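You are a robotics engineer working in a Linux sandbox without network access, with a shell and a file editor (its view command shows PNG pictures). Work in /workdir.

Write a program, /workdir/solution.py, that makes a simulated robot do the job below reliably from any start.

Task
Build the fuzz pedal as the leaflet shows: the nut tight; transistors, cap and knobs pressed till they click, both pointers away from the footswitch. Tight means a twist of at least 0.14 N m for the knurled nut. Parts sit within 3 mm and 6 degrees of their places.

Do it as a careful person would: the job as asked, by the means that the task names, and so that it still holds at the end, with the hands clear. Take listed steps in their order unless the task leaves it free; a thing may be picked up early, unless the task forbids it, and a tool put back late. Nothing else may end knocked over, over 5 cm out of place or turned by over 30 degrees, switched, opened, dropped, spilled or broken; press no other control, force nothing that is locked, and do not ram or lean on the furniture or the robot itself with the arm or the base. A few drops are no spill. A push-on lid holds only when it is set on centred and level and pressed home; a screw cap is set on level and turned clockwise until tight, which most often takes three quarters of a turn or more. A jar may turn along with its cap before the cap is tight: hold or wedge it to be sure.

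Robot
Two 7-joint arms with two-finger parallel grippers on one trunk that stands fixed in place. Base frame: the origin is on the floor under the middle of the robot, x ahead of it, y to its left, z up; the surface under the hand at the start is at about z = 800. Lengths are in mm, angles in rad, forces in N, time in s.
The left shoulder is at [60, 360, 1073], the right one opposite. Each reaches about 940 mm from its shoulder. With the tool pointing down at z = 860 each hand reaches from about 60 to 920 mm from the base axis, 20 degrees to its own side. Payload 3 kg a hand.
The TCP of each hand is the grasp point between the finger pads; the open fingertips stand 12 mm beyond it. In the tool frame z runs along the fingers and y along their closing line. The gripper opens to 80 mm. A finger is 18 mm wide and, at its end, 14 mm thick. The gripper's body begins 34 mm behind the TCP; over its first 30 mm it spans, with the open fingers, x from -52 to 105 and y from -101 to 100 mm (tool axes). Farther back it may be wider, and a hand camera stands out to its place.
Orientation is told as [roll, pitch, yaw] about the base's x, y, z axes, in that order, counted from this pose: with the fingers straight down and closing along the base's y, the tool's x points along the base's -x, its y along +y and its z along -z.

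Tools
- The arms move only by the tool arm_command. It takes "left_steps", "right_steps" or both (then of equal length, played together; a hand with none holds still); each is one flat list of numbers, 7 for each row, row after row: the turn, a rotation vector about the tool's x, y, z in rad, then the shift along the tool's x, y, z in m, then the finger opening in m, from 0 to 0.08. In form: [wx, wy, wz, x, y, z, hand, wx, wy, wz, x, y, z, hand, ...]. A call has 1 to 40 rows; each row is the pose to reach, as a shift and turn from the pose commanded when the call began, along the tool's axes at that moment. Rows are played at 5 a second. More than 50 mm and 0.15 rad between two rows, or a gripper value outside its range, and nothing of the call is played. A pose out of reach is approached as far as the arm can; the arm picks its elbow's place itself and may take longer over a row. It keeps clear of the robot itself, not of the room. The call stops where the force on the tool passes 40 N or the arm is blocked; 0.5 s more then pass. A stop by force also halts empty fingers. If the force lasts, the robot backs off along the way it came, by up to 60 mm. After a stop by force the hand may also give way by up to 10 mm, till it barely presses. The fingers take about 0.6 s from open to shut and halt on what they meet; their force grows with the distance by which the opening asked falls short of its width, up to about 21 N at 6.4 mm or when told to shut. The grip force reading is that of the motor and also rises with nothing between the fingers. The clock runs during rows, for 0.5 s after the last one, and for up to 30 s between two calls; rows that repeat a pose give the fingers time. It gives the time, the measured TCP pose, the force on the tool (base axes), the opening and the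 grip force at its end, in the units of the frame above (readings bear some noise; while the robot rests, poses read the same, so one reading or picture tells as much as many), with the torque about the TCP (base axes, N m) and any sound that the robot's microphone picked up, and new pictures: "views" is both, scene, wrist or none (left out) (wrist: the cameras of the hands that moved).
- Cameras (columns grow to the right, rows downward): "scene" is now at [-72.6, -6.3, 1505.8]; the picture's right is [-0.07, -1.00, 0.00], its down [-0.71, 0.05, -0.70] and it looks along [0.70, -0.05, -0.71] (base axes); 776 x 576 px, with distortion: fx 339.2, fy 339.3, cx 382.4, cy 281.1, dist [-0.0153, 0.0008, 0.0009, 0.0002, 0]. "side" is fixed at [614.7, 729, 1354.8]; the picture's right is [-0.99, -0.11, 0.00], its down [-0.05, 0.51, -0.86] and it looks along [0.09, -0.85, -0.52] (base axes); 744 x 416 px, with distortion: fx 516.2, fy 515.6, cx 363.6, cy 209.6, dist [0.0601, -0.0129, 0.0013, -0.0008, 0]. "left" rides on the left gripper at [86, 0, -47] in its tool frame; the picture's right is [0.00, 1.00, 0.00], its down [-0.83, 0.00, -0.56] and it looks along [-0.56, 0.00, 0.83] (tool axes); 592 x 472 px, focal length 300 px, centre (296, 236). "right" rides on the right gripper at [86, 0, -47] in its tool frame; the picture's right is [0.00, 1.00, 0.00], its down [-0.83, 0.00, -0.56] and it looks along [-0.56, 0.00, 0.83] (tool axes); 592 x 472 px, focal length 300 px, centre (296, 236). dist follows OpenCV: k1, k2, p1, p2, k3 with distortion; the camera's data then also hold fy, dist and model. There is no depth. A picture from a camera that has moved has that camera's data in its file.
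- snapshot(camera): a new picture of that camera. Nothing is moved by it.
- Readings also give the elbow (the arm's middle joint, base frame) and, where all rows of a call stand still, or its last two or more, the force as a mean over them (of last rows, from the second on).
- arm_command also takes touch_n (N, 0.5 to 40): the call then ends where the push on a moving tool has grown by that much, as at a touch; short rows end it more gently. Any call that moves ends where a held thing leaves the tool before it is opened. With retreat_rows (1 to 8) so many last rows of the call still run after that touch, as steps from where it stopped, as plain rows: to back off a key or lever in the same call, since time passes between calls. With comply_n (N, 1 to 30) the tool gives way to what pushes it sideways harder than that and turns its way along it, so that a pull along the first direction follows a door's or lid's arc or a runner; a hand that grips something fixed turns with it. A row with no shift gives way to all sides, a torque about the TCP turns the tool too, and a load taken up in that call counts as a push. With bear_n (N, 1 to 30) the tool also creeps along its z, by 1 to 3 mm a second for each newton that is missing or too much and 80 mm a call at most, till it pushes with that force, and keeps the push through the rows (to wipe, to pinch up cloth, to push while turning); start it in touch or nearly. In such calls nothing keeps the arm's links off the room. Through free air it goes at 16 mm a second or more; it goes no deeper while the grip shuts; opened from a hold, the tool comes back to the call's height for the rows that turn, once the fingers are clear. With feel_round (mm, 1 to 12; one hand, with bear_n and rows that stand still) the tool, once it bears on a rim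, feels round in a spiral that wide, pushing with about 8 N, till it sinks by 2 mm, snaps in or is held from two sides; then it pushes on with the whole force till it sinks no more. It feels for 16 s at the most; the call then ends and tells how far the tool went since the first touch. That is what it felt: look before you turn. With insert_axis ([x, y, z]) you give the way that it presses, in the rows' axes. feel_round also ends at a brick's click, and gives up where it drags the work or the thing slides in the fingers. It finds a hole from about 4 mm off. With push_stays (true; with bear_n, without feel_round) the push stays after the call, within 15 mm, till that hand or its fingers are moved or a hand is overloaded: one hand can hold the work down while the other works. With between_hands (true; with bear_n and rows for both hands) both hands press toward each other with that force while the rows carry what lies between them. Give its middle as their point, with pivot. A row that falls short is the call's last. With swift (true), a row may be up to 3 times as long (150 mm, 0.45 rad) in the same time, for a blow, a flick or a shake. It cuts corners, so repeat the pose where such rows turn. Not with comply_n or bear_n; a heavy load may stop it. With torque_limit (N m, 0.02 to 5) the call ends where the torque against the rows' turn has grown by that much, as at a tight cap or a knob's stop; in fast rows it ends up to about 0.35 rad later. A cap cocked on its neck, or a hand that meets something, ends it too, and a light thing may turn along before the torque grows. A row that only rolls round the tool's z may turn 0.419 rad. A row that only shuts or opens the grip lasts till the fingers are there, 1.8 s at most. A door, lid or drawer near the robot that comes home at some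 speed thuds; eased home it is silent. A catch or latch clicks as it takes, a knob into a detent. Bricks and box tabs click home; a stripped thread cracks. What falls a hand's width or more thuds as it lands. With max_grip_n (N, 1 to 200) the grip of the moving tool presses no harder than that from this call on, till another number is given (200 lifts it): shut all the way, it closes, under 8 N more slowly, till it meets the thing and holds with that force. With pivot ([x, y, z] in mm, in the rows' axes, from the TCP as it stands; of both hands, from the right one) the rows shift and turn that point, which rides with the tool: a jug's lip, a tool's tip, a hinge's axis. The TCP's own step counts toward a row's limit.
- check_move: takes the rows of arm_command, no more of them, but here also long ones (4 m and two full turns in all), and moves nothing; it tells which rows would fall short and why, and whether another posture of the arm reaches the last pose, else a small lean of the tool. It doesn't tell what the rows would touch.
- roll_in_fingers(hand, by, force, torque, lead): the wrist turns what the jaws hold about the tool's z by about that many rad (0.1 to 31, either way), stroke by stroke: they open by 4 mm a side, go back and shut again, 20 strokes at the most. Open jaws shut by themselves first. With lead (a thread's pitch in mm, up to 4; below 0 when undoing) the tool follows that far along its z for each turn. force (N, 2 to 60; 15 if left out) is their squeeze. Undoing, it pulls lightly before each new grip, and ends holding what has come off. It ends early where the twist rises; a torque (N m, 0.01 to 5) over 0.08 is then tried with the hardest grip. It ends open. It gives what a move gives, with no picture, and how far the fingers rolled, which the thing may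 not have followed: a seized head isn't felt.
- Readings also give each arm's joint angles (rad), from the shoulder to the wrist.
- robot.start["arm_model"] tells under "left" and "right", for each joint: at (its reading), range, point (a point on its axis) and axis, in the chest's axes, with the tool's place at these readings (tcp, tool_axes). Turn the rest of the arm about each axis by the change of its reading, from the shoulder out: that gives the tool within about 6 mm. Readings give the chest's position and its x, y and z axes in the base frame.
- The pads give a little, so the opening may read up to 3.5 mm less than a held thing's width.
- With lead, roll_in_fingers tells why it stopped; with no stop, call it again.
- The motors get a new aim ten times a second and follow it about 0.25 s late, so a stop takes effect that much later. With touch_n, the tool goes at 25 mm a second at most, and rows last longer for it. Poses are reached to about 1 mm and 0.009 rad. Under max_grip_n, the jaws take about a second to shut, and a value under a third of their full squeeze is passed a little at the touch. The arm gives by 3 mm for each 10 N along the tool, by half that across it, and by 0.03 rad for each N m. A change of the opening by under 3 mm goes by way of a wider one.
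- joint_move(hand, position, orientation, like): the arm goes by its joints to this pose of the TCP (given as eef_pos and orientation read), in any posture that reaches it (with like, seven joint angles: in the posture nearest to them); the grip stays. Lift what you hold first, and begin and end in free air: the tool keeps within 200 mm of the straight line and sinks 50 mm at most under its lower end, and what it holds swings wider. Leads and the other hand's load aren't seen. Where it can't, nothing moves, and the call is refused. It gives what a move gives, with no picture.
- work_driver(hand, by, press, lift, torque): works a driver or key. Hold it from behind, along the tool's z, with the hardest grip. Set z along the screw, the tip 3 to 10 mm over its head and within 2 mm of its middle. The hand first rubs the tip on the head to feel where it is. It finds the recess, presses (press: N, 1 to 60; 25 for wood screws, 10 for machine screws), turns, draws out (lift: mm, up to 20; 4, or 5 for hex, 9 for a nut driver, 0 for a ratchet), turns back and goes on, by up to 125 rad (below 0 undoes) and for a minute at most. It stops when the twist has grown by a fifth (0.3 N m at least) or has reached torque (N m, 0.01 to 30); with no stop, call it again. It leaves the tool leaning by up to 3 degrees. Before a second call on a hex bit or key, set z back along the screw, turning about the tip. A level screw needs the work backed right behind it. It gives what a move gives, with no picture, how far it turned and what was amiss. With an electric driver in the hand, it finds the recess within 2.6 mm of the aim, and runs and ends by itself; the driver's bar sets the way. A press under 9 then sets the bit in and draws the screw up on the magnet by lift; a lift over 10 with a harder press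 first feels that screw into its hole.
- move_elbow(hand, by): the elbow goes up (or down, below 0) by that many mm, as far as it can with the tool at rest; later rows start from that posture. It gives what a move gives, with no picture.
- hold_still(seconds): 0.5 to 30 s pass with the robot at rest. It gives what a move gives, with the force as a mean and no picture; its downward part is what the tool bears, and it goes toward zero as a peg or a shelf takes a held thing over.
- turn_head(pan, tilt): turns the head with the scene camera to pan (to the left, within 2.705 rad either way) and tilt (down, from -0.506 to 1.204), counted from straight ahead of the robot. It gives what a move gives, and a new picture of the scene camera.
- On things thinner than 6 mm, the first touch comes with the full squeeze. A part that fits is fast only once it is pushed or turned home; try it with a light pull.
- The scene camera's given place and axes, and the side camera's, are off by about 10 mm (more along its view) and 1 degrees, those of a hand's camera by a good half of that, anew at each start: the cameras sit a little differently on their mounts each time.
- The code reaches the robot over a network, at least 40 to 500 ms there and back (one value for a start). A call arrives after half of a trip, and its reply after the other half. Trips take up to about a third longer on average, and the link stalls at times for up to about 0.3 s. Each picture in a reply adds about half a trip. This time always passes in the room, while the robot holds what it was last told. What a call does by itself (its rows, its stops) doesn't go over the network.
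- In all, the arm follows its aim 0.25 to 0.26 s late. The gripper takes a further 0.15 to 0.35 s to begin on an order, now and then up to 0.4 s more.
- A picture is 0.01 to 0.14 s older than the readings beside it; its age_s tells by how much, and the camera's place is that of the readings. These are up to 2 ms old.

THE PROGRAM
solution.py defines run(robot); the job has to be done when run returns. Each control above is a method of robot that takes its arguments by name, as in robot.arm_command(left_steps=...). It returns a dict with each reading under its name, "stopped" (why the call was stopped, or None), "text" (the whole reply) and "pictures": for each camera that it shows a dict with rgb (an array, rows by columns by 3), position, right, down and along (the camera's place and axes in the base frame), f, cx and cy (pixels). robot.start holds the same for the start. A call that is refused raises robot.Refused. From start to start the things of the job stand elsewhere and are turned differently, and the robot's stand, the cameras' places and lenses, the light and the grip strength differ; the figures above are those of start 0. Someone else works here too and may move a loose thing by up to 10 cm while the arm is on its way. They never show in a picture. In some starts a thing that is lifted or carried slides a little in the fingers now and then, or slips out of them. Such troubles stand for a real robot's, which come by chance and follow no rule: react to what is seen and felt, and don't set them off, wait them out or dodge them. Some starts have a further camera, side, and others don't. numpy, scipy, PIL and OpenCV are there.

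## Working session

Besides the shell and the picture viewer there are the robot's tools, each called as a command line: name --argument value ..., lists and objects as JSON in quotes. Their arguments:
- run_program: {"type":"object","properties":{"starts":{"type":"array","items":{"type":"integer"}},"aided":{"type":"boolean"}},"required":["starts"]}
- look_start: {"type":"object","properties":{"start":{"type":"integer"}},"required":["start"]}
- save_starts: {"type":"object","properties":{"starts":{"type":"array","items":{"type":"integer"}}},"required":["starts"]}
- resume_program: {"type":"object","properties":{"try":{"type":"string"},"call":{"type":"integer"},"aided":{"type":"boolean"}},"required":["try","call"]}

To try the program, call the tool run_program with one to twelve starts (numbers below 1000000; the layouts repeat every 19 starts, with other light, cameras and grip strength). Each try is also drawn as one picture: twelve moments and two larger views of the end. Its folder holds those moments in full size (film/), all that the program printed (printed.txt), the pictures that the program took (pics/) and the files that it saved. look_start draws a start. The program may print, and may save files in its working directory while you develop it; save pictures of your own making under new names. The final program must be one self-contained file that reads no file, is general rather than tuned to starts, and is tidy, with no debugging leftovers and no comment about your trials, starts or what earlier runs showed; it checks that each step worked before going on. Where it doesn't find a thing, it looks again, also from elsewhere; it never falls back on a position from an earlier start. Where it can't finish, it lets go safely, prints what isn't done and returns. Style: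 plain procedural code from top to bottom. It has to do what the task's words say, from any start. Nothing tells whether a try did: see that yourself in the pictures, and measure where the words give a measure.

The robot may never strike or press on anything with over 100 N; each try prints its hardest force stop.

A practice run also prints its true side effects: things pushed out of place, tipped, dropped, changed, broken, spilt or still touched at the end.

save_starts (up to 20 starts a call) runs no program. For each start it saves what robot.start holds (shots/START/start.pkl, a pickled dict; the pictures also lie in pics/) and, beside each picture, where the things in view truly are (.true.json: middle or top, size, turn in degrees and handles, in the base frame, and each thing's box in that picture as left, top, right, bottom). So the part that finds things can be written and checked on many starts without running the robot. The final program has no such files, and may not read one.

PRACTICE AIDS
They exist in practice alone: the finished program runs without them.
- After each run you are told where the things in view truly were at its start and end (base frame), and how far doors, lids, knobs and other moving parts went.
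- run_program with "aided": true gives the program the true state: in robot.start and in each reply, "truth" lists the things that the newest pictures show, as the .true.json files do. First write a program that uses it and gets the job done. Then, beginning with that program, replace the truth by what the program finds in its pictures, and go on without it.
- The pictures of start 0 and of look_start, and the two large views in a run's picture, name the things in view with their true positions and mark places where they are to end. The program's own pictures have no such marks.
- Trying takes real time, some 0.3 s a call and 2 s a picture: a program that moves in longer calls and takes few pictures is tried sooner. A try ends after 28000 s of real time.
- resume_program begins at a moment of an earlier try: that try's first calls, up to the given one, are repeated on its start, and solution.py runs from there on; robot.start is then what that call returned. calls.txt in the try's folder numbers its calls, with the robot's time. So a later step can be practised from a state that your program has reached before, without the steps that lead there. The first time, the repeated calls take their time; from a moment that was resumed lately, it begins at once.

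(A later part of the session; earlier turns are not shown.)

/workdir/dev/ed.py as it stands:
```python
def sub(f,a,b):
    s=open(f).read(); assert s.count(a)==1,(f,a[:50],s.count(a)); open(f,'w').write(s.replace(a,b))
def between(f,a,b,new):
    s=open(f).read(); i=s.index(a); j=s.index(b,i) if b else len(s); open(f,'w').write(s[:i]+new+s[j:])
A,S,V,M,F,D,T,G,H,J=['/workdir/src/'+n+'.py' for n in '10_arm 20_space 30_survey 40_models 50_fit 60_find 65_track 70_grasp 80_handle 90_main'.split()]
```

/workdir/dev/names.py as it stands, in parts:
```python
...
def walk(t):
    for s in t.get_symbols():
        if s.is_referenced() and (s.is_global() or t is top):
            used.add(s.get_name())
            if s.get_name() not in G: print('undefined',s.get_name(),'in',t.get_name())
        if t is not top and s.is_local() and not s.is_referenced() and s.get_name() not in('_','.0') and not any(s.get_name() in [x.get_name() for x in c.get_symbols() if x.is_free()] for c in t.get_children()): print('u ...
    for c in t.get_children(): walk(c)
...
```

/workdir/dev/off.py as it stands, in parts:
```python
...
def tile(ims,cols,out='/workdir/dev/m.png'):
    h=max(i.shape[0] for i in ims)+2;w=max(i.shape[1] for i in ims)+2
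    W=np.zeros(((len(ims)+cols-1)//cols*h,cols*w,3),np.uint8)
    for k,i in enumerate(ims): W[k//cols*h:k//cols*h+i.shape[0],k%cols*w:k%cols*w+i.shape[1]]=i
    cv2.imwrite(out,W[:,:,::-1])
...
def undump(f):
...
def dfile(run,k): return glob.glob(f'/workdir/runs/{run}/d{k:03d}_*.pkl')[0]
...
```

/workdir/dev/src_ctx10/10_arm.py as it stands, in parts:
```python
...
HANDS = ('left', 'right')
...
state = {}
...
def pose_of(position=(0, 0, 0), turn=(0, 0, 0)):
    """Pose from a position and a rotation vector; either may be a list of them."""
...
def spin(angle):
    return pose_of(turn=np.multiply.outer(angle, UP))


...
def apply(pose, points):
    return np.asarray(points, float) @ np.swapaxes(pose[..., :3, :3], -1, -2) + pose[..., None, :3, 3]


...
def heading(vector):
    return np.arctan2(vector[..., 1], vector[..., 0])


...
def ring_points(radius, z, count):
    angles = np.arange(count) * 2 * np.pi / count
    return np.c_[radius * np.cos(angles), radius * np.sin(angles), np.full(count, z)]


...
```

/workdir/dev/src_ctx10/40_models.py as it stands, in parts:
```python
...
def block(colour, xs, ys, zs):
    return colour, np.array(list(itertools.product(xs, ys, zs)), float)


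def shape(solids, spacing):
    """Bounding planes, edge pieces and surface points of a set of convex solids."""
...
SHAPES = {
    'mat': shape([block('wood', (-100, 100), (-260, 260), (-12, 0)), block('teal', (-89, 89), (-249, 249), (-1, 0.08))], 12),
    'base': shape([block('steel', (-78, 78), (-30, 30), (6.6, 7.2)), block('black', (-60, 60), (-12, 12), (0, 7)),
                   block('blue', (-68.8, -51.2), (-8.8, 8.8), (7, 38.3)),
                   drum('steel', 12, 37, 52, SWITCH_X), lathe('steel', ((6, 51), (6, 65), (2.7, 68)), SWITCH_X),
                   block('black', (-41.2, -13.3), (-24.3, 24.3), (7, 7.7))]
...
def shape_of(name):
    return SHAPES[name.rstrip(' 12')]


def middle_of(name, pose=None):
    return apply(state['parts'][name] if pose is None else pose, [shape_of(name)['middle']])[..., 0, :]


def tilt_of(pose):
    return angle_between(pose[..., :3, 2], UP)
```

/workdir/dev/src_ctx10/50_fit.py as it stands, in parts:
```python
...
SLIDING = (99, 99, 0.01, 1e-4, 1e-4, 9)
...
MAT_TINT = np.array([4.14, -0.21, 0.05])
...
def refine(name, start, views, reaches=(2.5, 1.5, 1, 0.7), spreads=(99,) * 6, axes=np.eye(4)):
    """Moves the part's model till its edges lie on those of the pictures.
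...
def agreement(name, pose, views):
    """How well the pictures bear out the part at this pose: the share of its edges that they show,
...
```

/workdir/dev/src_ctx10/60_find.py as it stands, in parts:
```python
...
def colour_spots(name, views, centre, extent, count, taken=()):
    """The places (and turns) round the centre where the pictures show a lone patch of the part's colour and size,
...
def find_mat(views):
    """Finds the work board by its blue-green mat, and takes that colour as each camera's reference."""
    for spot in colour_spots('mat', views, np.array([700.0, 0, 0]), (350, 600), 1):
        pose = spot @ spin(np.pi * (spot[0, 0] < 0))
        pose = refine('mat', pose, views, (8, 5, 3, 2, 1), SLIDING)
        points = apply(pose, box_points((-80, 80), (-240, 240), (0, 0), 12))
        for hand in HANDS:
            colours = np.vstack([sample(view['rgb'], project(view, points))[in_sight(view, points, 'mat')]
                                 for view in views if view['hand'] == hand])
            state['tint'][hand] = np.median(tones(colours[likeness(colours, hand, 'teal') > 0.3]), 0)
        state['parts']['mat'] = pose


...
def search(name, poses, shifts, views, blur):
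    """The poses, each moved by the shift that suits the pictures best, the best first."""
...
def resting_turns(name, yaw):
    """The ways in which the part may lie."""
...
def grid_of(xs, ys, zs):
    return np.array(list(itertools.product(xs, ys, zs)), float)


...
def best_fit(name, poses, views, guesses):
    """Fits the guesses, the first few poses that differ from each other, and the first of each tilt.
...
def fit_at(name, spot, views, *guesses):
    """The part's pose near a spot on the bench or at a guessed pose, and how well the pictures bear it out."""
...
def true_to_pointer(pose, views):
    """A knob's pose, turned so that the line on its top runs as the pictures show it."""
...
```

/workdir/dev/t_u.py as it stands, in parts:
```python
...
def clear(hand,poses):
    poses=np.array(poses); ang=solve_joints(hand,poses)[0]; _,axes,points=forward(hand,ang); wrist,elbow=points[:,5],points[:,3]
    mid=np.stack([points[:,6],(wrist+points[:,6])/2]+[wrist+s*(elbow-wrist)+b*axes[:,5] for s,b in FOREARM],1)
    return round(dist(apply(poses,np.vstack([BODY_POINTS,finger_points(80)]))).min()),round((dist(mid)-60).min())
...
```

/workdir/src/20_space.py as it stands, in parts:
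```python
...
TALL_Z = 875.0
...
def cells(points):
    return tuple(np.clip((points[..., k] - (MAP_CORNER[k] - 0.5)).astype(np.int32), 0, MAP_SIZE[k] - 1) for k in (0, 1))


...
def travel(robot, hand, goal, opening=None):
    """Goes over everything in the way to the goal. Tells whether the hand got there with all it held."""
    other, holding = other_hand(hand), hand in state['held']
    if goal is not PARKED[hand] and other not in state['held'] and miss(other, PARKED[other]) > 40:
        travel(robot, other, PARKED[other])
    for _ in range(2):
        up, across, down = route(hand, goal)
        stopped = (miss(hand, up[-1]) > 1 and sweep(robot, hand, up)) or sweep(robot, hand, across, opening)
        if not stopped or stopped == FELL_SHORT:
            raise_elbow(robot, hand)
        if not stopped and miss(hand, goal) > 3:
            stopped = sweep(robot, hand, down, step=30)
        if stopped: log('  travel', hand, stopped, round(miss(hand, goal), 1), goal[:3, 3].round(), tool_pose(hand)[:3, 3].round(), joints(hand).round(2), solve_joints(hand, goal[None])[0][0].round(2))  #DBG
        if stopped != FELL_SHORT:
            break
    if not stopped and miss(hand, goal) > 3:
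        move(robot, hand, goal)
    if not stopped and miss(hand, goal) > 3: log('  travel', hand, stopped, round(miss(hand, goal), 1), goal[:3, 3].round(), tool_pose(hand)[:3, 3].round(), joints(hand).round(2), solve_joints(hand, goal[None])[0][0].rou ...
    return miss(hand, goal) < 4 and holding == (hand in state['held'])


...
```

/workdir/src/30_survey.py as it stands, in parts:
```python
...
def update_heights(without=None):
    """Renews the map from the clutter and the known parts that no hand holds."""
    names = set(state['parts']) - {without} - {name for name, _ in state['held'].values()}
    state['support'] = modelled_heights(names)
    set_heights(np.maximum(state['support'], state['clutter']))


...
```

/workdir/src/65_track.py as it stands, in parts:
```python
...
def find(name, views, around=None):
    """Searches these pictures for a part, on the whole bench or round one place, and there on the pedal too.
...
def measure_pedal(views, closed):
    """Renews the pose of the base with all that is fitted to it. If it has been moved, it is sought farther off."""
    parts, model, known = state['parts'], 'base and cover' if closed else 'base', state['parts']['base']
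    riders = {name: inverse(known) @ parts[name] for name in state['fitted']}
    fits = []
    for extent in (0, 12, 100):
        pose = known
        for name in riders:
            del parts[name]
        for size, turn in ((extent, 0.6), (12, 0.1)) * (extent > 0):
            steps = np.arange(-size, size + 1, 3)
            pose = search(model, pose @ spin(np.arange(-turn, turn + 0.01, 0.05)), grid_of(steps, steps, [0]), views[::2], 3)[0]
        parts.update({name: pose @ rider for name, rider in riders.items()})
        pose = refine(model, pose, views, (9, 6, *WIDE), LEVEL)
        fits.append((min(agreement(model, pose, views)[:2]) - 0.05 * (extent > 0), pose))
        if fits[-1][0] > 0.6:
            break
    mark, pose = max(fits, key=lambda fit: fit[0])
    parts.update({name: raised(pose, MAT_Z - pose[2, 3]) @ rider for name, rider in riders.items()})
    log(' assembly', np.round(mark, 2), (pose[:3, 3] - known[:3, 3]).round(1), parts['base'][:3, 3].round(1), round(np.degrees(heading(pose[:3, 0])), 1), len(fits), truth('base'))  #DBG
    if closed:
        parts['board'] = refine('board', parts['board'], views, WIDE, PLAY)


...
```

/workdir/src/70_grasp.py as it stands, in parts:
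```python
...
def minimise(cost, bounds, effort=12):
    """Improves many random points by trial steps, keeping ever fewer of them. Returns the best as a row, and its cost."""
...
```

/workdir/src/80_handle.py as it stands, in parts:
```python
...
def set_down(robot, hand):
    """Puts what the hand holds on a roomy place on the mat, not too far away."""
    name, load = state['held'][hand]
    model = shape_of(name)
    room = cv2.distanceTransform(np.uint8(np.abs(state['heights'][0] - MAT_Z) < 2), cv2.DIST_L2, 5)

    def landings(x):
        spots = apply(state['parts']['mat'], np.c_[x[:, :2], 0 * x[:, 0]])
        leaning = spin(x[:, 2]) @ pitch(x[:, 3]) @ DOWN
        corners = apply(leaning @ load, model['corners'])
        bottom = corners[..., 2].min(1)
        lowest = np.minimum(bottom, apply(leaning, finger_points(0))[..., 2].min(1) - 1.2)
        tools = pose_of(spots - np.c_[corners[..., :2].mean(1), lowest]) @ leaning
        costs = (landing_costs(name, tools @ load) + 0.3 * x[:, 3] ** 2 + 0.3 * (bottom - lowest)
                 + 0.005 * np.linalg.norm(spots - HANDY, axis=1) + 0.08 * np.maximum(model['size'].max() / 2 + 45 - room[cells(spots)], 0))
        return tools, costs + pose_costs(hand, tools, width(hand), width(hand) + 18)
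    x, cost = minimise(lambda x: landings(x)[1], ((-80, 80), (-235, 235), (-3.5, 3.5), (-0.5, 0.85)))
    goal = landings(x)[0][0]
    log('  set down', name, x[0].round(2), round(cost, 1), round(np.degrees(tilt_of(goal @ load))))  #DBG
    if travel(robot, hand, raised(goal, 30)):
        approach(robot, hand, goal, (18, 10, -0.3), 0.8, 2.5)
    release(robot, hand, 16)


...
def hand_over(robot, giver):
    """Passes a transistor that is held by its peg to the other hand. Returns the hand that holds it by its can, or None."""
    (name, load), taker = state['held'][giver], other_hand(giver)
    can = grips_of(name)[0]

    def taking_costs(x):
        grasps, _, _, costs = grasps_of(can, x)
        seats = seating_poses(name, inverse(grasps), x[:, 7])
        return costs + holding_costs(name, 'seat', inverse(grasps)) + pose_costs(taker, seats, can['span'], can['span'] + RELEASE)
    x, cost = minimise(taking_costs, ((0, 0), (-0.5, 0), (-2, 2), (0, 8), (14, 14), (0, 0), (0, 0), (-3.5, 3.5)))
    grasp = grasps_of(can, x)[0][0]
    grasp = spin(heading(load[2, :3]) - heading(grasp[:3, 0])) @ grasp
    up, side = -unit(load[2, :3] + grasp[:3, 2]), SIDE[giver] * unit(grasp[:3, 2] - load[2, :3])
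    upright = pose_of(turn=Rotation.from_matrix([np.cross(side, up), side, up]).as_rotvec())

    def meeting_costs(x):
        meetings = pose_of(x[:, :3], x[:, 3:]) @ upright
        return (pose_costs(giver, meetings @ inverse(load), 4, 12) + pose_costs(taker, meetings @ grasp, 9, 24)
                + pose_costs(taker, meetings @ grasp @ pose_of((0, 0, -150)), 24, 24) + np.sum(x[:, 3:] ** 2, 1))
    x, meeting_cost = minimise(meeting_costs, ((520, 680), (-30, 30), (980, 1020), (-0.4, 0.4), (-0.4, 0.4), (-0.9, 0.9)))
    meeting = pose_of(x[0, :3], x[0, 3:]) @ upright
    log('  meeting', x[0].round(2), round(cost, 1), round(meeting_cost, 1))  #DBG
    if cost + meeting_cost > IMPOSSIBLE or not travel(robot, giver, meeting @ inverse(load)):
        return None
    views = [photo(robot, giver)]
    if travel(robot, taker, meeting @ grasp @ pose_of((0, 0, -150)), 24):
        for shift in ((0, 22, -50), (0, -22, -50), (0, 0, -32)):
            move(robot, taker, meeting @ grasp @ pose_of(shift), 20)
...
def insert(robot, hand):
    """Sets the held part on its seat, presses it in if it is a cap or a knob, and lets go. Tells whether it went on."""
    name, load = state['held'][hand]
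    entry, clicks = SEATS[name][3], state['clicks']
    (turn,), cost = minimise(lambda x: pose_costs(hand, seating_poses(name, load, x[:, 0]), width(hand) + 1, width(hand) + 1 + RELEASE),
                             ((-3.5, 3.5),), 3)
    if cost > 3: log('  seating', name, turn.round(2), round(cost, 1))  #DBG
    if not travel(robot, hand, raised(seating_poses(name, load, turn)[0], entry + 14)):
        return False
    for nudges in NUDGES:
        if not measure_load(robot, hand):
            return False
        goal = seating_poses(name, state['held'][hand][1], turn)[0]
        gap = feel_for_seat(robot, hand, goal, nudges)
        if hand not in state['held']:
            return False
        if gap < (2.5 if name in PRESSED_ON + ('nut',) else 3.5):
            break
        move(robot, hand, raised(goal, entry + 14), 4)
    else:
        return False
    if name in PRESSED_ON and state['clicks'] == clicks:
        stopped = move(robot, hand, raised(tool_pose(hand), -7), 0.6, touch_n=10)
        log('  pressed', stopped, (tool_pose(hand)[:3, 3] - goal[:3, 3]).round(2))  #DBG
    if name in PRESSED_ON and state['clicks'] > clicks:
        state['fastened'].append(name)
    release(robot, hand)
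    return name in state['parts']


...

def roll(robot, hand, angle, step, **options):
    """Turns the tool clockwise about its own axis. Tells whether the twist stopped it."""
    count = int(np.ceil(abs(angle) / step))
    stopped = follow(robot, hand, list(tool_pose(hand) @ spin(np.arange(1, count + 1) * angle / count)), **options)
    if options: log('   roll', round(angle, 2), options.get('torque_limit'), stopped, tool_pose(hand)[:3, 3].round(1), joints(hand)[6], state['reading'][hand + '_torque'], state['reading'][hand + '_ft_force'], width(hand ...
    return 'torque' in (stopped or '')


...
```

View /workdir/dev/m.png

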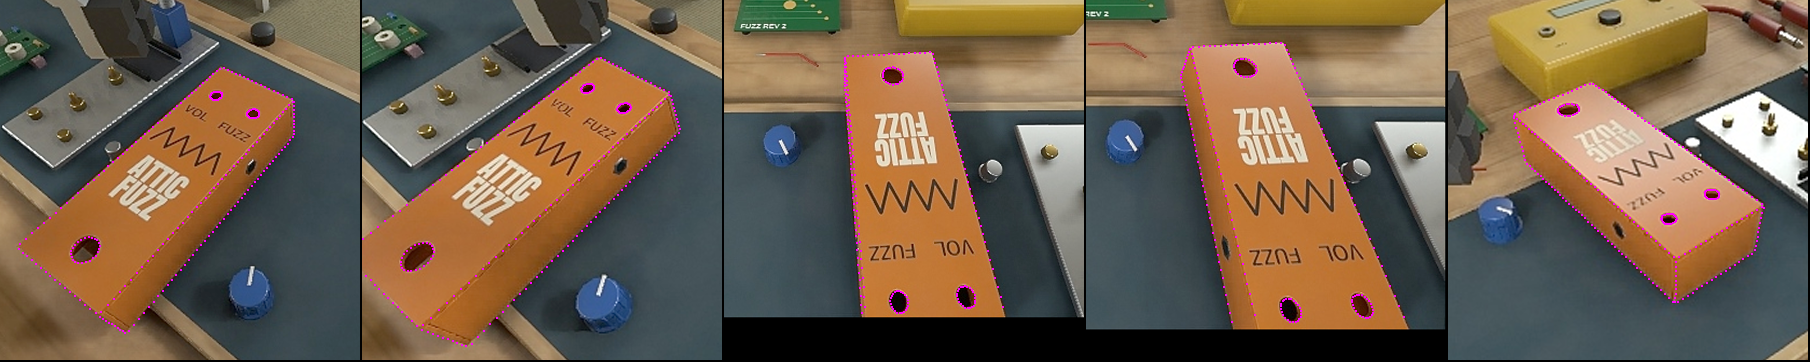

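```bash
cd /workdir; export OMP_NUM_THREADS=1; cat > /tmp/e1.py <<'E'
exec(open('/workdir/dev/ed.py').read())
between(D,"def fit_at(","def true_to_pointer(",'''def fit_at(name, spot, views, *guesses):
    """The part's pose near a spot on the bench or at a guessed pose, and how well the pictures bear it out."""
    model = shape_of(name)
    grounds = np.sort(state['support'][cells(spot[:3, 3] + ring_points(model['size'].max() / 2, 0, 12))])[:-2]
    if name in ('base', 'cover'):
        level = pose_of(np.r_[spot[:2, 3], np.median(grounds)]) @ spin(np.arange(48) * np.pi / 24)
        spot = search(name, level, grid_of(range(-30, 31, 5), range(-30, 31, 5), [0]), views[::2], 5)[0]
    blur = float(np.clip(model['size'].max() / 15, 1.2, 2.5))
    poses = resting_turns(name, heading(spot[:3, 0])) @ pose_of(-model['middle'])
    lowest = apply(poses, model['corners'])[..., 2].min(1)
    poses = pose_of(np.c_[np.tile(spot[:2, 3], (len(poses), 1)), grounds.min() - lowest]) @ poses
    offsets = np.arange(-5, 6) * blur
    lifts = np.arange(0, np.ptp(grounds) + (10 if name in ('board', 'battery') else 4), 2.9)
    return best_fit(name, search(name, poses, grid_of(offsets, offsets, lifts), views[::2], blur), views, guesses)


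''')
E
python3 /tmp/e1.py; cat > dev/t_v.py <<'E'
exec(open('/workdir/dev/off.py').read())
np.set_printoptions(precision=2,suppress=True,linewidth=220)
L=[]
def log(*a): L.append(a)
for r in sorted(glob.glob('/workdir/runs/03[68]_*'))[int(sys.argv[1])::2]:
    run=r.split('/')[-1]; d=undump(dfile(run,1)); views=d['views']; old=dict(state['parts'])
    state['parts']={'mat':old['mat']}; state['clutter'][state['clutter']<TALL_Z]=0; out=[]; t=time.time()
    for n in ('base','cover'):
        L.clear(); ok=find(n,views)
        out.append((n,len(L),L[-1][-1][:2].tolist(),ok and n in old and (np.abs(state['parts'][n]-old[n])[:3,3].max().round(1).item(),np.abs(state['parts'][n]-old[n])[:3,:3].max().round(2).item())))
    print(run,out,round(time.time()-t))
E
(python3 dev/t_v.py 0 > /tmp/o0 &  python3 dev/t_v.py 1 > /tmp/o1; wait); cat /tmp/o0 /tmp/o1
```

```text
036_start190 [('base', 1, [0.74, 0.9], (0.0, 0.0)), ('cover', 1, [0.84, 0.85], (0.0, 0.0))] 13
036_start193 [('base', 1, [0.69, 0.87], (0.0, 0.0)), ('cover', 1, [0.79, 0.75], (0.0, 0.0))] 13
036_start196 [('base', 1, [0.73, 0.87], (0.0, 0.0)), ('cover', 1, [0.83, 0.79], (0.0, 0.0))] 14
036_start200 [('base', 1, [0.77, 0.88], (0.0, 0.0)), ('cover', 1, [0.9, 0.77], (0.0, 0.0))] 14
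036_start204 [('base', 1, [0.77, 0.91], (0.0, 0.0)), ('cover', 1, [0.86, 0.8], (0.0, 0.0))] 9
036_start206 [('base', 2, [0.53, 0.56], (0.0, 0.0)), ('cover', 1, [0.89, 0.74], (0.0, 0.0))] 20
038_start210 [('base', 1, [0.73, 0.88], (0.0, 0.0)), ('cover', 1, [0.9, 0.8], (0.0, 0.0))] 12
038_start213 [('base', 1, [0.71, 0.87], (0.0, 0.0)), ('cover', 1, [0.85, 0.74], (0.0, 0.0))] 13
038_start218 [('base', 1, [0.78, 0.91], (0.0, 0.0)), ('cover', 1, [0.78, 0.73], (0.0, 0.0))] 18
038_start221 [('base', 1, [0.71, 0.88], (0.0, 0.0)), ('cover', 1, [0.76, 0.82], (0.0, 0.0))] 16
038_start223 [('base', 1, [0.78, 0.9], (0.0, 0.0)), ('cover', 1, [0.89, 0.73], (0.0, 0.0))] 14
038_start226 [('base', 1, [0.79, 0.88], (0.0, 0.0)), ('cover', 1, [0.9, 0.85], (0.0, 0.0))] 14
036_start192 [('base', 1, [0.68, 0.86], (0.0, 0.0)), ('cover', 1, [0.83, 0.86], (0.0, 0.0))] 16
036_start194 [('base', 1, [0.73, 0.87], (0.0, 0.0)), ('cover', 1, [0.91, 0.69], (0.1, 0.0))] 13
036_start198 [('base', 1, [0.84, 0.91], (0.0, 0.0)), ('cover', 1, [0.79, 0.79], (0.0, 0.0))] 17
036_start202 [('base', 1, [0.73, 0.88], (0.0, 0.0)), ('cover', 1, [0.85, 0.74], (0.0, 0.0))] 11
036_start205 [('base', 1, [0.73, 0.89], (0.0, 0.0)), ('cover', 1, [0.81, 0.76], (0.0, 0.0))] 12
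036_start208 [('base', 1, [0.77, 0.87], (0.0, 0.0)), ('cover', 1, [0.84, 0.73], (0.0, 0.0))] 15
038_start211 [('base', 1, [0.73, 0.84], (0.0, 0.0)), ('cover', 1, [0.72, 0.86], (0.0, 0.0))] 13
038_start216 [('base', 1, [0.75, 0.88], (0.0, 0.0)), ('cover', 1, [0.9, 0.84], (0.0, 0.0))] 13
038_start220 [('base', 1, [0.68, 0.89], (0.0, 0.0)), ('cover', 1, [0.75, 0.83], (0.0, 0.0))] 17
038_start222 [('base', 1, [0.78, 0.87], (0.0, 0.0)), ('cover', 1, [0.89, 0.85], (0.0, 0.0))] 19
038_start225 [('base', 1, [0.79, 0.89], (0.0, 0.0)), ('cover', 1, [0.9, 0.71], False)] 18
038_start227 [('base', 1, [0.69, 0.88], (0.0, 0.0)), ('cover', 1, [0.8, 0.78], (0.0, 0.0))] 17
```

```bash
cd /workdir; S() { awk -v a=$2 -v b=$3 '$1>=a && $1<=b' runs/038_start$1/log.txt | grep -v "spot\|elbow" | sed 's/np.float64//g; s/  */ /g; s/stopped in row [0-9]* //' | cut -c1-${4:-175}; }; S 211 1405 1660 | awk '!/peck/ || (++n%3==0)' | grep -v "dump"; echo; S 227 1385 1450 | grep -v peck;  echo; S 227 630 668; echo; S 226 460 572
```

```text
1429 locate blue knob [807.3 233.9 807.7] tilt 0 yaw 176.9 [ 0.72 0.9 519.1 ] off [ 0. 0.6 -0.8] TRUE [807.0, 234.0, 808.0] y87.0 t0
1429 plan blue knob ('left', 'seat', 4.0, 19.8, 35, 36)
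1441 over blue knob [ 0.76 0.91 127.42] 0.63
1446 down None 1.43
1452 grip left 19.8 18.5 44.1
1464 in hand [-0.09 -0.1 0.04] [ 1.1 3.9 -1.4] [0.58 0.56 0.29 0.48 0.47] 18.2 [819.1 -64.5 887.5] TRUE [819.0, -64.0, 888.0] y-85.0 t4
1470 lowered (TOUCH [-2.07 0.17 8.53] TRUE [818.0, -63.0, 874.0] y-87.0 t1
1476 peck (TOUCH [-1.87 2.62 8.56] TRUE [818.0, -60.0, 874.0] y-87.0 t0
1485 peck (TOUCH [-2.67 0.66 8.46] TRUE [818.0, -62.0, 874.0] y-87.0 t0
1486 in hand [0. 0.06 0.86] [ 0.7 0.8 -1. ] [0.68 0.67 0.29 0.49 0.51] 18.2 [818.6 -61.7 884.4] TRUE [818.0, -61.0, 886.0] y-87.0 t0
1493 lowered (TOUCH [-2.18 2.89 7.94] TRUE [818.0, -60.0, 874.0] y-87.0 t0
1500 peck (TOUCH [-3.12 3.38 7.85] TRUE [817.0, -59.0, 874.0] y-87.0 t0
1507 peck (TOUCH [-4. 2.65 8.05] TRUE [816.0, -60.0, 874.0] y-88.0 t0
1509 in hand [-0.1 -0.27 -1.31] [ 0.4 -0.2 -0.6] [0.63 0.3 0.33 0.42 0.51] 18.2 [815.7 -61.3 883.5] TRUE [816.0, -61.0, 884.0] y-88.0 t1
1515 lowered (TOUCH [-4.49 2.8 8.82] TRUE [816.0, -60.0, 874.0] y-88.0 t1
1523 peck (TOUCH [-5.84 2.63 9.12] TRUE [814.0, -61.0, 874.0] y-88.0 t1
1530 peck (TOUCH [-5.71 1.54 9.02] TRUE [814.0, -62.0, 874.0] y-88.0 t1
1531 set down blue knob [-46.21 88.46 0.91 0.46] 0.9 5
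1547 STEP fit_part blue knob 1
1562 locate blue knob [719.5 39.4 819.7] tilt 0 yaw -44.8 [ 0.69 0.93 490.67] off [ 0.9 1.5 -3.7] TRUE [719.0, 40.0, 820.0] y-135.0 t0
1586 assembly 0.68 [-0.1 -0.2 -0.9] [766.2 -49.3 812. ] 0.5 1 TRUE [766.0, -50.0, 846.0] y-90.0 t0
1586 plan blue knob ('right', 'seat', 0.7, 19.8, 33, 5)
1595 over blue knob [ 0.78 0.92 132.92] 0.51
1600 down None 0.94
1605 grip right 19.8 18.4 44.2
1612 in hand [ 1.88 -0.15 -1.26] [ 0. 3. -0.8] [0.67 0.65 0.34 0.77 0.46] 18.4 [819. -64.1 889.4] TRUE [820.0, -62.0, 889.0] y-90.0 t0
1618 lowered (TOUCH [ 0.38 -0.87 7.94] TRUE [822.0, -63.0, 873.0] y-90.0 t3
1628 heard: snap
1628 peck (TOUCH [ 0.32 -1.32 -0.27] TRUE [821.0, -63.0, 865.0] y-90.0 t2
1642 assembly 0.58 [ 0.5 -0.5 -0.8] [766.7 -49.8 812. ] 0.0 3 TRUE [766.0, -50.0, 846.0] y-90.0 t0
1642 inspect blue knob [ 0.2 1.8 -2. ] [-0.3 -0.6 -0.6] [ 0.81 0.86 529.45] True TRUE [821.0, -63.0, 864.0] y-90.0 t0

1397 over cream knob [ 0.6 0.91 113.03] 0.35
1397 dump 48 over real 3332
1402 down None 0.65
1405 grip left 19.8 18.3 30.6
1407 seating cream knob [-0.33] 56.3
1415 in hand [ 0.25 -0.22 -0.25] [-0.2 -0.4 -0. ] [0.66 0.62 0.3 0.65 0.5 ] 18.2 [819.2 17.6 890. ] TRUE [819.0, 18.0, 891.0] y-88.0 t1
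1415 dump 49 held real 3358
1422 lowered None [ 0.06 0.16 -0.53] TRUE [819.0, 17.0, 866.0] y-88.0 t0
1425 heard: snap
1425 pressed None [ 0.39 0.1 -1.63]
1447 assembly 0.49 [ 0.2 -1.4 -0.3] [765.7 0.1 812. ] 1.1 3 TRUE [765.0, 0.0, 846.0] y-89.0 t0
1447 inspect cream knob [ 0.1 1.2 -1.8] [-2.4 -2.3 -0.4] [ 0.7 0.68 368.73] True TRUE [819.0, 17.0, 864.0] y-88.0 t0
1447 dump 50 inspect real 3421
1447 STEP fit_part blue knob 0

634 assembly 0.76 [-0.1 -0.7 -0.5] [765. 0.1 812. ] 0.7 1 TRUE [765.0, 0.0, 846.0] y-89.0 t0
634 inspect board [ 0. 0.5 -0.2] [-0.2 0.3 0.3] [ 0.72 0.8 1728.94] True TRUE [797.0, 1.0, 846.0] y-89.0 t0
634 inspect transistor 1 [-0.4 -0.7 0. ] [ 0.5 3.9 -43. ] [ 0.67 0.72 168.5 ] True TRUE [782.0, 14.0, 843.0] y-168.0 t3
634 dump 21 inspect real 2070
634 plan transistor 2 ('right', 'pass', 3.1, 4.2, 16, 12)
656 over transistor 2 [ 0.7 0.77 48.77] 0.52
656 dump 22 over real 2098
661 down None 1.1
665 grip right 4.2 3.7 15.1
667 meeting [615.72 12.07 992.03 -0. -0. -0. ] 50.4 0.0
667 set down transistor 2 [ -50.05 -194.68 -0.6 0.13] 1.3 94

466 locate battery [ 745.6 -197.4 807.9] tilt 0 yaw 8.3 [ 0.67 0.6 540.98] off [-0.1 0.1 -0. ] TRUE [746.0, -197.0, 808.0] y-171.0 t0
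466 dump 16 locate real 1668
466 plan battery ('right', 'rest', 5.2, 25.6, 40, 0)
482 over battery [ 0.72 0.53 96.88] 0.58
482 dump 17 over real 1695
487 down (TOUCH 5.94
492 down (TOUCH 6.06
494 STEP fit_part battery 1
506 locate battery [ 745.5 -196.5 807.9] tilt 0 yaw 8.3 [ 0.71 0.61 582.97] off [-0.1 0.9 0. ] TRUE [745.0, -197.0, 808.0] y-171.0 t0
506 dump 18 locate real 1743
523 assembly 0.73 [ 0.2 0.2 -0.4] [615.1 -49.9 812. ] 0.1 1 TRUE [615.0, -50.0, 846.0] y-90.0 t0
523 inspect board [-0.3 -0.8 -0.1] [ 0.1 0. -0.7] [ 0.82 0.76 1772.45] True TRUE [647.0, -51.0, 846.0] y-91.0 t0
523 dump 19 inspect real 1771
523 plan battery ('right', 'rest', 6.8, 25.6, 39, 9)
534 over battery [ 0.71 0.54 108.38] 0.32
534 dump 20 over real 1796
538 down (TOUCH 8.52
542 down (TOUCH 8.94
544 STEP fit_part battery 2
555 locate battery [ 745.6 -196.2 807.9] tilt 0 yaw 8.2 [ 0.7 0.61 580.51] off [ 0.1 0.2 -0. ] TRUE [745.0, -196.0, 808.0] y-171.0 t0
555 dump 21 locate real 1839
571 assembly 0.71 [-0.2 -0.1 0.1] [614.8 -49.9 812. ] 0.1 1 TRUE [615.0, -50.0, 846.0] y-90.0 t0
571 inspect board [-0.3 -0.9 0.2] [ 0.1 -0. -0.7] [ 0.8 0.76 1742.95] True TRUE [647.0, -51.0, 846.0] y-91.0 t0
571 dump 22 inspect real 1866
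571 plan battery ('right', 'rest', 7.6, 25.6, 40, 17)
```

```bash
cd /workdir; export OMP_NUM_THREADS=1; cat > /tmp/e1.py <<'E'
exec(open('/workdir/dev/ed.py').read())
sub(H,"(14, 14), (0, 0), (0, 0), (-3.5, 3.5)))","(14, 14), (0, 0), (0, 0), (-3.5, 3.5)), 24)")
sub(H,"pose_of((0, 0, -150)), 24, 24) + np.sum(x[:, 3:] ** 2, 1))","pose_of((0, 0, -150)), 24, 24) + np.sum(x[:, 3:] ** 2, 1)\n                + 0.01 * np.abs(x[:, 0] - middle_of('mat')[0]))")
sub(H,"((520, 680), (-30, 30)","((520, 780), (-30, 30)")
E
python3 /tmp/e1.py; cat > dev/t_v.py <<'E'
exec(open('/workdir/dev/off.py').read())
np.set_printoptions(precision=2,suppress=True,linewidth=220)
for f in sorted(glob.glob('/workdir/runs/03[68]_*/d*_offer_*')):
    d=undump(f); update_heights(); print(f.split('/')[3],middle_of('mat'),list(state['held']),end=' ')
    def travel(*a): return False
    hand_over(None,list(state['held'])[0])
E
python3 dev/t_v.py
```

```text
038_start211 [764.72 -49.63 806.03] ['left']   meeting [764.69  17.07 987.9    0.    -0.    -0.  ] 0.1 0.0
038_start223 [715.06  50.62 806.02] ['left']   meeting [ 715.03  -16.09 1015.85    0.     -0.     -0.  ] 0.2 0.0
038_start227 [764.72 -10.24 806.04] ['right']   meeting [764.72  -7.34 987.78   0.     0.    -0.  ] 1.7 0.0
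```

```bash
cd /workdir; export OMP_NUM_THREADS=1; cat > dev/t_v.py <<'E'
exec(open('/workdir/dev/off.py').read())
np.set_printoptions(precision=2,suppress=True,linewidth=220)
B={0:(615,0),1:(715,-50),2:(765,-50),3:(715,100),4:(765,0),5:(665,50),6:(665,-50),7:(615,-100),8:(715,-100),9:(715,0),10:(715,-100),11:(615,-50),12:(715,-50),13:(665,0),14:(715,50),15:(715,50),16:(715,-50),17:(615,-50),18:(765,0)}
for r in sorted(glob.glob('/workdir/runs/03[68]_*'))[int(sys.argv[1])::2]:
    run=r.split('/')[-1]; d=undump(dfile(run,1)); views=d['views'][:12]; P=state['parts']['mat']; b=np.array(B[int(run[9:])%19]); state['parts']={}; t=time.time()
    fits=[refine('mat',P@pose_of((x,y,0)),views,(5,3,2,1),SLIDING) for x,y in((0,0),(0,10),(0,-10),(10,0),(-10,0))]
    m=np.array([agreement('mat',p,views) for p in fits]); k=m[:,2].argmax()
    print(run,P[:2,3]-b,fits[k][:2,3]-b,k,m[:,0],round(time.time()-t))
E
(python3 dev/t_v.py 0 > /tmp/o0 &  python3 dev/t_v.py 1 > /tmp/o1; wait); cat /tmp/o0 /tmp/o1
```

```text
036_start190 [-0.11 -2.48] [-0.14  0.34] 0 [0.46 0.45 0.45 0.45 0.45] 3
036_start193 [-0.06  0.8 ] [0.01 0.96] 0 [0.43 0.42 0.42 0.47 0.43] 3
036_start196 [-0.49 -0.05] [-0.35  0.02] 0 [0.41 0.42 0.44 0.47 0.45] 3
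036_start200 [0.5  0.43] [0.37 0.59] 0 [0.47 0.47 0.49 0.48 0.52] 3
036_start204 [-0.54 -0.55] [-0.61 -0.34] 0 [0.42 0.45 0.45 0.47 0.46] 3
036_start206 [-0.83  1.08] [-0.82  1.03] 0 [0.46 0.46 0.48 0.5  0.49] 3
038_start210 [-0.18  0.35] [-0.52  0.79] 0 [0.41 0.42 0.44 0.47 0.46] 3
038_start213 [-0.75  1.1 ] [-0.85  0.76] 0 [0.49 0.48 0.51 0.51 0.49] 3
038_start218 [-0.67 -1.23] [ 8.63 -0.64] 3 [0.39 0.41 0.43 0.47 0.45] 3
038_start221 [-0.84  0.82] [-0.85  0.9 ] 0 [0.43 0.43 0.46 0.48 0.45] 3
038_start223 [0.06 0.62] [-0.05  0.54] 0 [0.44 0.45 0.45 0.46 0.47] 3
038_start226 [-0.05  0.86] [-0.11  0.58] 0 [0.48 0.47 0.49 0.46 0.48] 3
036_start192 [-0.86 -1.61] [ -0.85 -10.22] 2 [0.42 0.43 0.45 0.47 0.46] 3
036_start194 [-0.52  1.21] [-0.61  0.92] 0 [0.46 0.46 0.47 0.5  0.49] 3
036_start198 [-1.37  0.04] [-1.16  0.15] 0 [0.44 0.42 0.46 0.48 0.49] 3
036_start202 [0.04 0.99] [-0.05  0.75] 0 [0.46 0.46 0.47 0.46 0.48] 2
036_start205 [ 0.17 -0.36] [-0.   -0.42] 0 [0.4  0.43 0.43 0.45 0.42] 3
036_start208 [-0.08 -2.37] [-0.18  1.39] 1 [0.44 0.44 0.45 0.47 0.45] 3
038_start211 [-0.28  0.37] [-0.22 -9.87] 2 [0.44 0.44 0.47 0.48 0.49] 3
038_start216 [-0.7   0.69] [-0.67  0.89] 0 [0.48 0.46 0.51 0.51 0.52] 3
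038_start220 [-0.25  0.22] [-0.22  0.16] 0 [0.45 0.42 0.47 0.5  0.5 ] 3
038_start222 [0.85 0.47] [0.67 0.4 ] 0 [0.48 0.46 0.47 0.44 0.46] 3
038_start225 [0.19 1.06] [0.17 0.88] 0 [0.44 0.44 0.46 0.48 0.49] 3
038_start227 [ -0.28 -10.24] [-0.5 -0.1] 1 [0.46 0.45 0.4  0.5  0.48] 3
```

```bash
cd /workdir; export OMP_NUM_THREADS=1; python3 - <<'E'
s=open('/workdir/dev/t_v.py').read()
a=s.index("    fits=[")
s=s[:a]+'''    SHAPES['sheet']=shape(SHAPES['mat']['solids'][1:],12)
    state['tint']={h:MAT_TINT for h in HANDS}; state['clutter'][:]=0
    spot=colour_spots('mat', views, np.array([700.0, 0, 0]), (350, 600), 1)[0]; Q=spot @ spin(np.pi * (spot[0, 0] < 0))
    p=refine('sheet',Q,views,(12,8,5,3,2,1),SLIDING)
    print(run,P[:2,3]-b,Q[:2,3]-b,p[:2,3]-b,np.degrees(heading(p[:3,0])).round(1),np.round(agreement('sheet',p,views),2))
'''
open('/workdir/dev/t_v.py','w').write(s)
E
(python3 dev/t_v.py 0 > /tmp/o0 &  python3 dev/t_v.py 1 > /tmp/o1; wait); cat /tmp/o0 /tmp/o1
```

```text
036_start190 [-0.11 -2.48] [-5. -5.] [2.24 2.31] -0.1 [    0.54     0.6  11004.24]
036_start193 [-0.06  0.8 ] [-5. -5.] [-2.03 -1.81] -0.0 [   0.57    0.54 9939.14]
036_start196 [-0.49 -0.05] [-10.   0.] [-2.77  1.94] -0.0 [    0.55     0.57 10630.72]
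036_start200 [0.5  0.43] [5. 5.] [-0.09  2.4 ] -0.9 [   0.4     0.61 9508.98]
036_start204 [-0.54 -0.55] [ 5. -5.] [-3.07 -2.54] -0.0 [    0.59     0.55 10693.88]
036_start206 [-0.83  1.08] [-5.  5.] [-3.32  2.74] -0.0 [   0.61    0.47 8224.27]
038_start210 [-0.18  0.35] [5. 5.] [-2.75  2.72] -0.0 [   0.6     0.47 7845.56]
038_start213 [-0.75  1.1 ] [5. 5.] [-2.97 -2.48] -0.1 [    0.62     0.59 12531.9 ]
038_start218 [-0.67 -1.23] [ 5. -5.] [-2.84 -1.83] -0.1 [    0.5      0.59 10553.73]
038_start221 [-0.84  0.82] [5. 5.] [-2.75  2.43] -0.1 [    0.57     0.59 11858.03]
038_start223 [0.06 0.62] [5. 0.] [-2.27 -2.36] -0.0 [    0.59     0.58 11631.07]
038_start226 [-0.05  0.86] [-5.  5.] [2.69 2.69] -0.0 [    0.6      0.6  11463.53]
036_start192 [-0.86 -1.61] [-5.  5.] [-3.1  -3.27] -0.0 [    0.58     0.55 10630.85]
036_start194 [-0.52  1.21] [5. 5.] [-2.87  1.77] -0.1 [    0.62     0.59 12719.34]
036_start198 [-1.37  0.04] [-5.  0.] [-3.44 -2.87] -0.1 [    0.57     0.64 12896.36]
036_start202 [0.04 0.99] [5. 5.] [-2.64  3.08] -0.1 [    0.61     0.58 12053.43]
036_start205 [ 0.17 -0.36] [5. 5.] [-2.19 -3.06] -0.1 [   0.61    0.5  9236.7 ]
036_start208 [-0.08 -2.37] [10. -5.] [-2.44 -0.04] -0.1 [   0.55    0.5  8496.32]
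038_start211 [-0.28  0.37] [-5.  5.] [-2.46 -2.7 ] -0.1 [    0.57     0.61 12454.08]
038_start216 [-0.7   0.69] [0. 0.] [2.26 2.65] -0.0 [    0.62     0.62 12010.74]
038_start220 [-0.25  0.22] [-5. -5.] [2.62 1.33] 0.0 [    0.57     0.62 12094.74]
038_start222 [0.85 0.47] [-5.  0.] [-2.1  -2.67] -0.0 [    0.59     0.64 13567.76]
038_start225 [0.19 1.06] [0. 5.] [-2.28  3.25] -0.0 [    0.62     0.58 12025.12]
038_start227 [ -0.28 -10.24] [ -5. -10.] [-2.43 -3.27] -0.0 [    0.63     0.57 12015.3 ]
```

```bash
cd /workdir; export OMP_NUM_THREADS=1; sed -i "s/block('teal', (-89, 89), (-249, 249), (-1, 0.08))/block('teal', (-92, 92), (-252, 252), (-1, 0.08))/" src/40_models.py; python3 - <<'E'
s=open('/workdir/dev/t_v.py').read()
a=s.index("    print(run")
s=s[:a]+'''    q=refine('mat',Q,views,(12,8,5,3,2,1),SLIDING)
    print(run,p[:2,3]-b,np.degrees(heading(p[:3,0])).round(1),np.round(agreement('sheet',p,views)[0],2),q[:2,3]-b,np.degrees(heading(q[:3,0])).round(1),np.round(agreement('mat',q,views)[0],2))
'''
open('/workdir/dev/t_v.py','w').write(s)
E
(python3 dev/t_v.py 0 > /tmp/o0 &  python3 dev/t_v.py 1 > /tmp/o1; wait); cat /tmp/o0 /tmp/o1
```

```text
036_start190 [-0.13 -0.15] -0.1 0.8 [-0.17 -8.32] -0.0 0.73
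036_start193 [0.6  0.87] -0.0 0.78 [ 0.14 -7.18] -0.0 0.65
036_start196 [-0.09 -0.62] -0.0 0.85 [-0.23 -0.57] -0.0 0.76
036_start200 [ 0.65 -0.07] -0.0 0.87 [ 0.45 -0.04] -0.0 0.75
036_start204 [-0.3 -0.1] -0.0 0.88 [-0.44 -0.04] -0.0 0.75
036_start206 [-0.58  0.19] -0.1 0.83 [-0.72  0.15] -0.1 0.69
038_start210 [0.01 0.36] -0.1 0.86 [-0.22  0.38] -0.0 0.73
038_start213 [-0.23 -0.17] -0.1 0.85 [-0.56 -0.06] -0.0 0.74
038_start218 [-0.47 -0.11] -0.0 0.7 [-0.81 -8.25] 0.0 0.58
038_start221 [-0.11  0.05] -0.1 0.8 [-0.56  0.21] -0.1 0.72
038_start223 [0.51 0.22] -0.0 0.9 [0.23 0.31] -0.0 0.8
038_start226 [-0.07 -0.08] -0.0 0.93 [-0.11 -0.04] -0.0 0.84
036_start192 [-0.43 -0.57] -0.0 0.84 [-0.73 -0.45] -0.0 0.72
036_start194 [-0.07  0.25] -0.1 0.89 [-0.31  0.29] -0.1 0.76
036_start198 [-0.68 -0.22] -0.1 0.84 [-0.92 -8.19] -0.0 0.69
036_start202 [0.22 0.27] -0.1 0.94 [0.07 0.31] -0.1 0.83
036_start205 [ 0.63 -0.68] -0.1 0.81 [ 0.41 -0.55] -0.1 0.7
036_start208 [0.34 0.21] -0.1 0.86 [0.09 0.2 ] -0.1 0.75
038_start211 [ 0.17 -0.17] -0.1 0.83 [-0.16  0.03] -0.0 0.71
038_start216 [-0.44 -0.15] -0.1 0.9 [-0.52  0.01] -0.0 0.8
038_start220 [ 0.04 -1.01] 0.0 0.77 [-0.09 -9.43] 0.1 0.66
038_start222 [0.85 0.29] -0.0 0.88 [0.76 0.32] -0.0 0.82
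038_start225 [0.51 0.63] -0.0 0.87 [0.34 0.6 ] -0.0 0.74
038_start227 [ 0.36 -0.86] -0.1 0.85 [ 0.04 -8.69] -0.0 0.66
```

```bash
cd /workdir; export OMP_NUM_THREADS=1; cat > /tmp/e1.py <<'E'
exec(open('/workdir/dev/ed.py').read())
import re
sub(M,"""    'mat': shape([block('wood', (-100, 100), (-260, 260), (-12, 0)), block('teal', (-92, 92), (-252, 252), (-1, 0.08))], 12),
""","""    'mat': shape([block('wood', (-100, 100), (-260, 260), (-12, 0))], 12),
    'sheet': shape([block('teal', (-92, 92), (-252, 252), (-1, 0))], 12),
""")
sub(D,'''"""Finds the work board by its blue-green mat, and takes that colour as each camera's reference."""''','''"""Finds the work mat by the blue-green sheet on it, and takes that colour as each camera's reference."""''')
sub(D,"refine('mat', pose, views, (8, 5, 3, 2, 1), SLIDING)","refine('sheet', pose, views, (12, 8, 5, 3, 2, 1), SLIDING)")
s=open(H).read()
a=s.index('def roll(')
head,tail=s[:a],s[a:]
head=re.sub(r'stopped = (approach|move)\(',r'\1(',head).replace(', stopped,',', why(),')
head=head.replace("x, cost = minimise(lambda x: landings","x, _ = minimise(lambda x: landings").replace("x[0].round(2), round(cost, 1), round(np.degrees(tilt_of(goal","x[0].round(2), round(_, 1), round(np.degrees(tilt_of(goal")
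head=head.replace("(turn,), cost = minimise(","(turn,), _ = minimise(").replace("                             ((-3.5, 3.5),), 3)\n    if cost > 3: log('  seating', name, turn.round(2), round(cost, 1))","                          ((-3.5, 3.5),), 3)\n    if _ > 3: log('  seating', name, turn.round(2), round(_, 1))")
open(H,'w').write(head+tail)
sub(T,"    mark, pose = max(fits, key=lambda fit: fit[0])\n","    _, pose = max(fits, key=lambda fit: fit[0])\n")
sub(T,"np.round(mark, 2), (pose","np.round(_, 2), (pose")
open('/workdir/dev/dbg.py','a').write("def why(): return state['reading'].get('stopped')\n")
E
python3 /tmp/e1.py; cat dev/mk.sh; cat > dev/final.sh <<'E'
#!/bin/bash
cd /workdir; cat src/[0-9]*.py | grep -v '#DBG$' > ${1:-solution.py}
E
chmod +x dev/final.sh; dev/final.sh /tmp/final.py; python3 -m pyflakes /tmp/final.py 2>&1 | head; cat dev/names.py; awk 'length>140' /tmp/final.py | wc -l; awk 'length>130' /tmp/final.py | wc -l; wc /tmp/final.py
```

```text
#!/bin/bash
cd /workdir; cat src/[0-8]*.py dev/dbg.py "${@:-src/90_main.py}" > solution.py; python3 -c "import ast;ast.parse(open('solution.py').read())"
python3.13: No module named pyflakes
import ast,builtins,sys,symtable
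src=open(sys.argv[1] if len(sys.argv)>1 else '/workdir/solution.py').read()
top=symtable.symtable(src,'s','exec'); G={s.get_name() for s in top.get_symbols() if s.is_assigned() or s.is_imported() or s.is_namespace()}|set(dir(builtins))
used=set()
def walk(t):
    for s in t.get_symbols():
        if s.is_referenced() and (s.is_global() or t is top):
            used.add(s.get_name())
            if s.get_name() not in G: print('undefined',s.get_name(),'in',t.get_name())
        if t is not top and s.is_local() and not s.is_referenced() and s.get_name() not in('_','.0') and not any(s.get_name() in [x.get_name() for x in c.get_symbols() if x.is_free()] for c in t.get_children()): print('unused',s.get_name(),'in',t.get_name())
    for c in t.get_children(): walk(c)
walk(top); print('unused globals',sorted(G-set(dir(builtins))-used))
5
21
 1867 11970 95309 /tmp/final.py
```

```bash
cd /workdir; export OMP_NUM_THREADS=1; cat > dev/unused.py <<'E'
import ast,sys
t=ast.parse(open(sys.argv[1]).read())
allloads={n.id for n in ast.walk(t) if isinstance(n,ast.Name) and isinstance(n.ctx,ast.Load)}
for f in t.body:
    if isinstance(f,ast.FunctionDef):
        st={n.id for n in ast.walk(f) if isinstance(n,ast.Name) and isinstance(n.ctx,ast.Store)}|{a.arg for n in ast.walk(f) if isinstance(n,ast.arguments) for a in n.args}
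        ld={n.id for n in ast.walk(f) if isinstance(n,ast.Name) and isinstance(n.ctx,ast.Load)}
        if st-ld-{'_'}: print(f.name,st-ld-{'_'})
        if f.name not in allloads: print('uncalled',f.name)
        g={x.name for x in t.body if isinstance(x,ast.FunctionDef)}
        if st&g: print('shadows',f.name,st&g)
    elif isinstance(f,ast.Assign):
        for n in ast.walk(f):
            if isinstance(n,ast.Name) and isinstance(n.ctx,ast.Store) and n.id not in allloads: print('global',n.id)
E
python3 dev/unused.py /tmp/final.py; python3 dev/names.py /tmp/final.py | grep undefined; awk 'length>135 {print FILENAME": "$0}' src/*.py | grep -v DBG
```

```text
shadows take_reading {'line'}
shadows solve_joints {'roll'}
shadows viewing_pose {'camera'}
search {'score'}
shadows find {'shape'}
shadows turn_nut {'twist'}
look_again {'attempt'}
uncalled run
src/20_space.py:                           + [box_points((-10.5, 10.5), (7, outer), (z, z), 5.5) for outer, z in ((17, -8), (20, -14), (23, -21), (26, -28))])
src/20_space.py:         lacks = np.r_[15 - hand_room(across), 15 - load_room(hand, across), np.clip(min(arm[0], arm[-1]) - 3, 0, 25) - arm, 30 * (beyond - 12)]
src/30_survey.py:         images.append(cv2.warpPerspective(np.clip((image - 2.5) * 82, 0, 255).astype(np.uint8), warp, (columns + reach, rows), flags=flags))
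src/30_survey.py:         votes[near] += likeness(colours, view['hand'], 'wood') + likeness(colours, view['hand'], 'teal') * (places[near, 2] > TABLE_Z) > 0.6
src/40_models.py: SHAPES['base and cover'] = shape(SHAPES['base']['solids'] + [(colour, corners + COVER_Z * UP) for colour, corners in SHAPES['cover']['solids']], 3.0)
src/70_grasp.py:             if use in uses and use in way['uses'] and best['cost'] > least + way['cost'] and np.linalg.norm(middle_of(name) - shoulder(hand)) < 990:
src/70_grasp.py:                     best = {'cost': cost, 'hand': hand, 'use': use, 'grasp': grasp, 'closing': closing, 'span': way['span'], 'opening': opening}
src/80_handle.py: NUDGES = [np.vstack([np.zeros((2, 3)), apply(spin(turn), ring_points(radius, 0, 4))]) for radius, turn in ((0.7, 0), (1.2, 0.8), (1.0, 0))]
src/80_handle.py:                  + 0.005 * np.linalg.norm(spots - HANDY, axis=1) + 0.08 * np.maximum(model['size'].max() / 2 + 45 - room[cells(spots)], 0))
```

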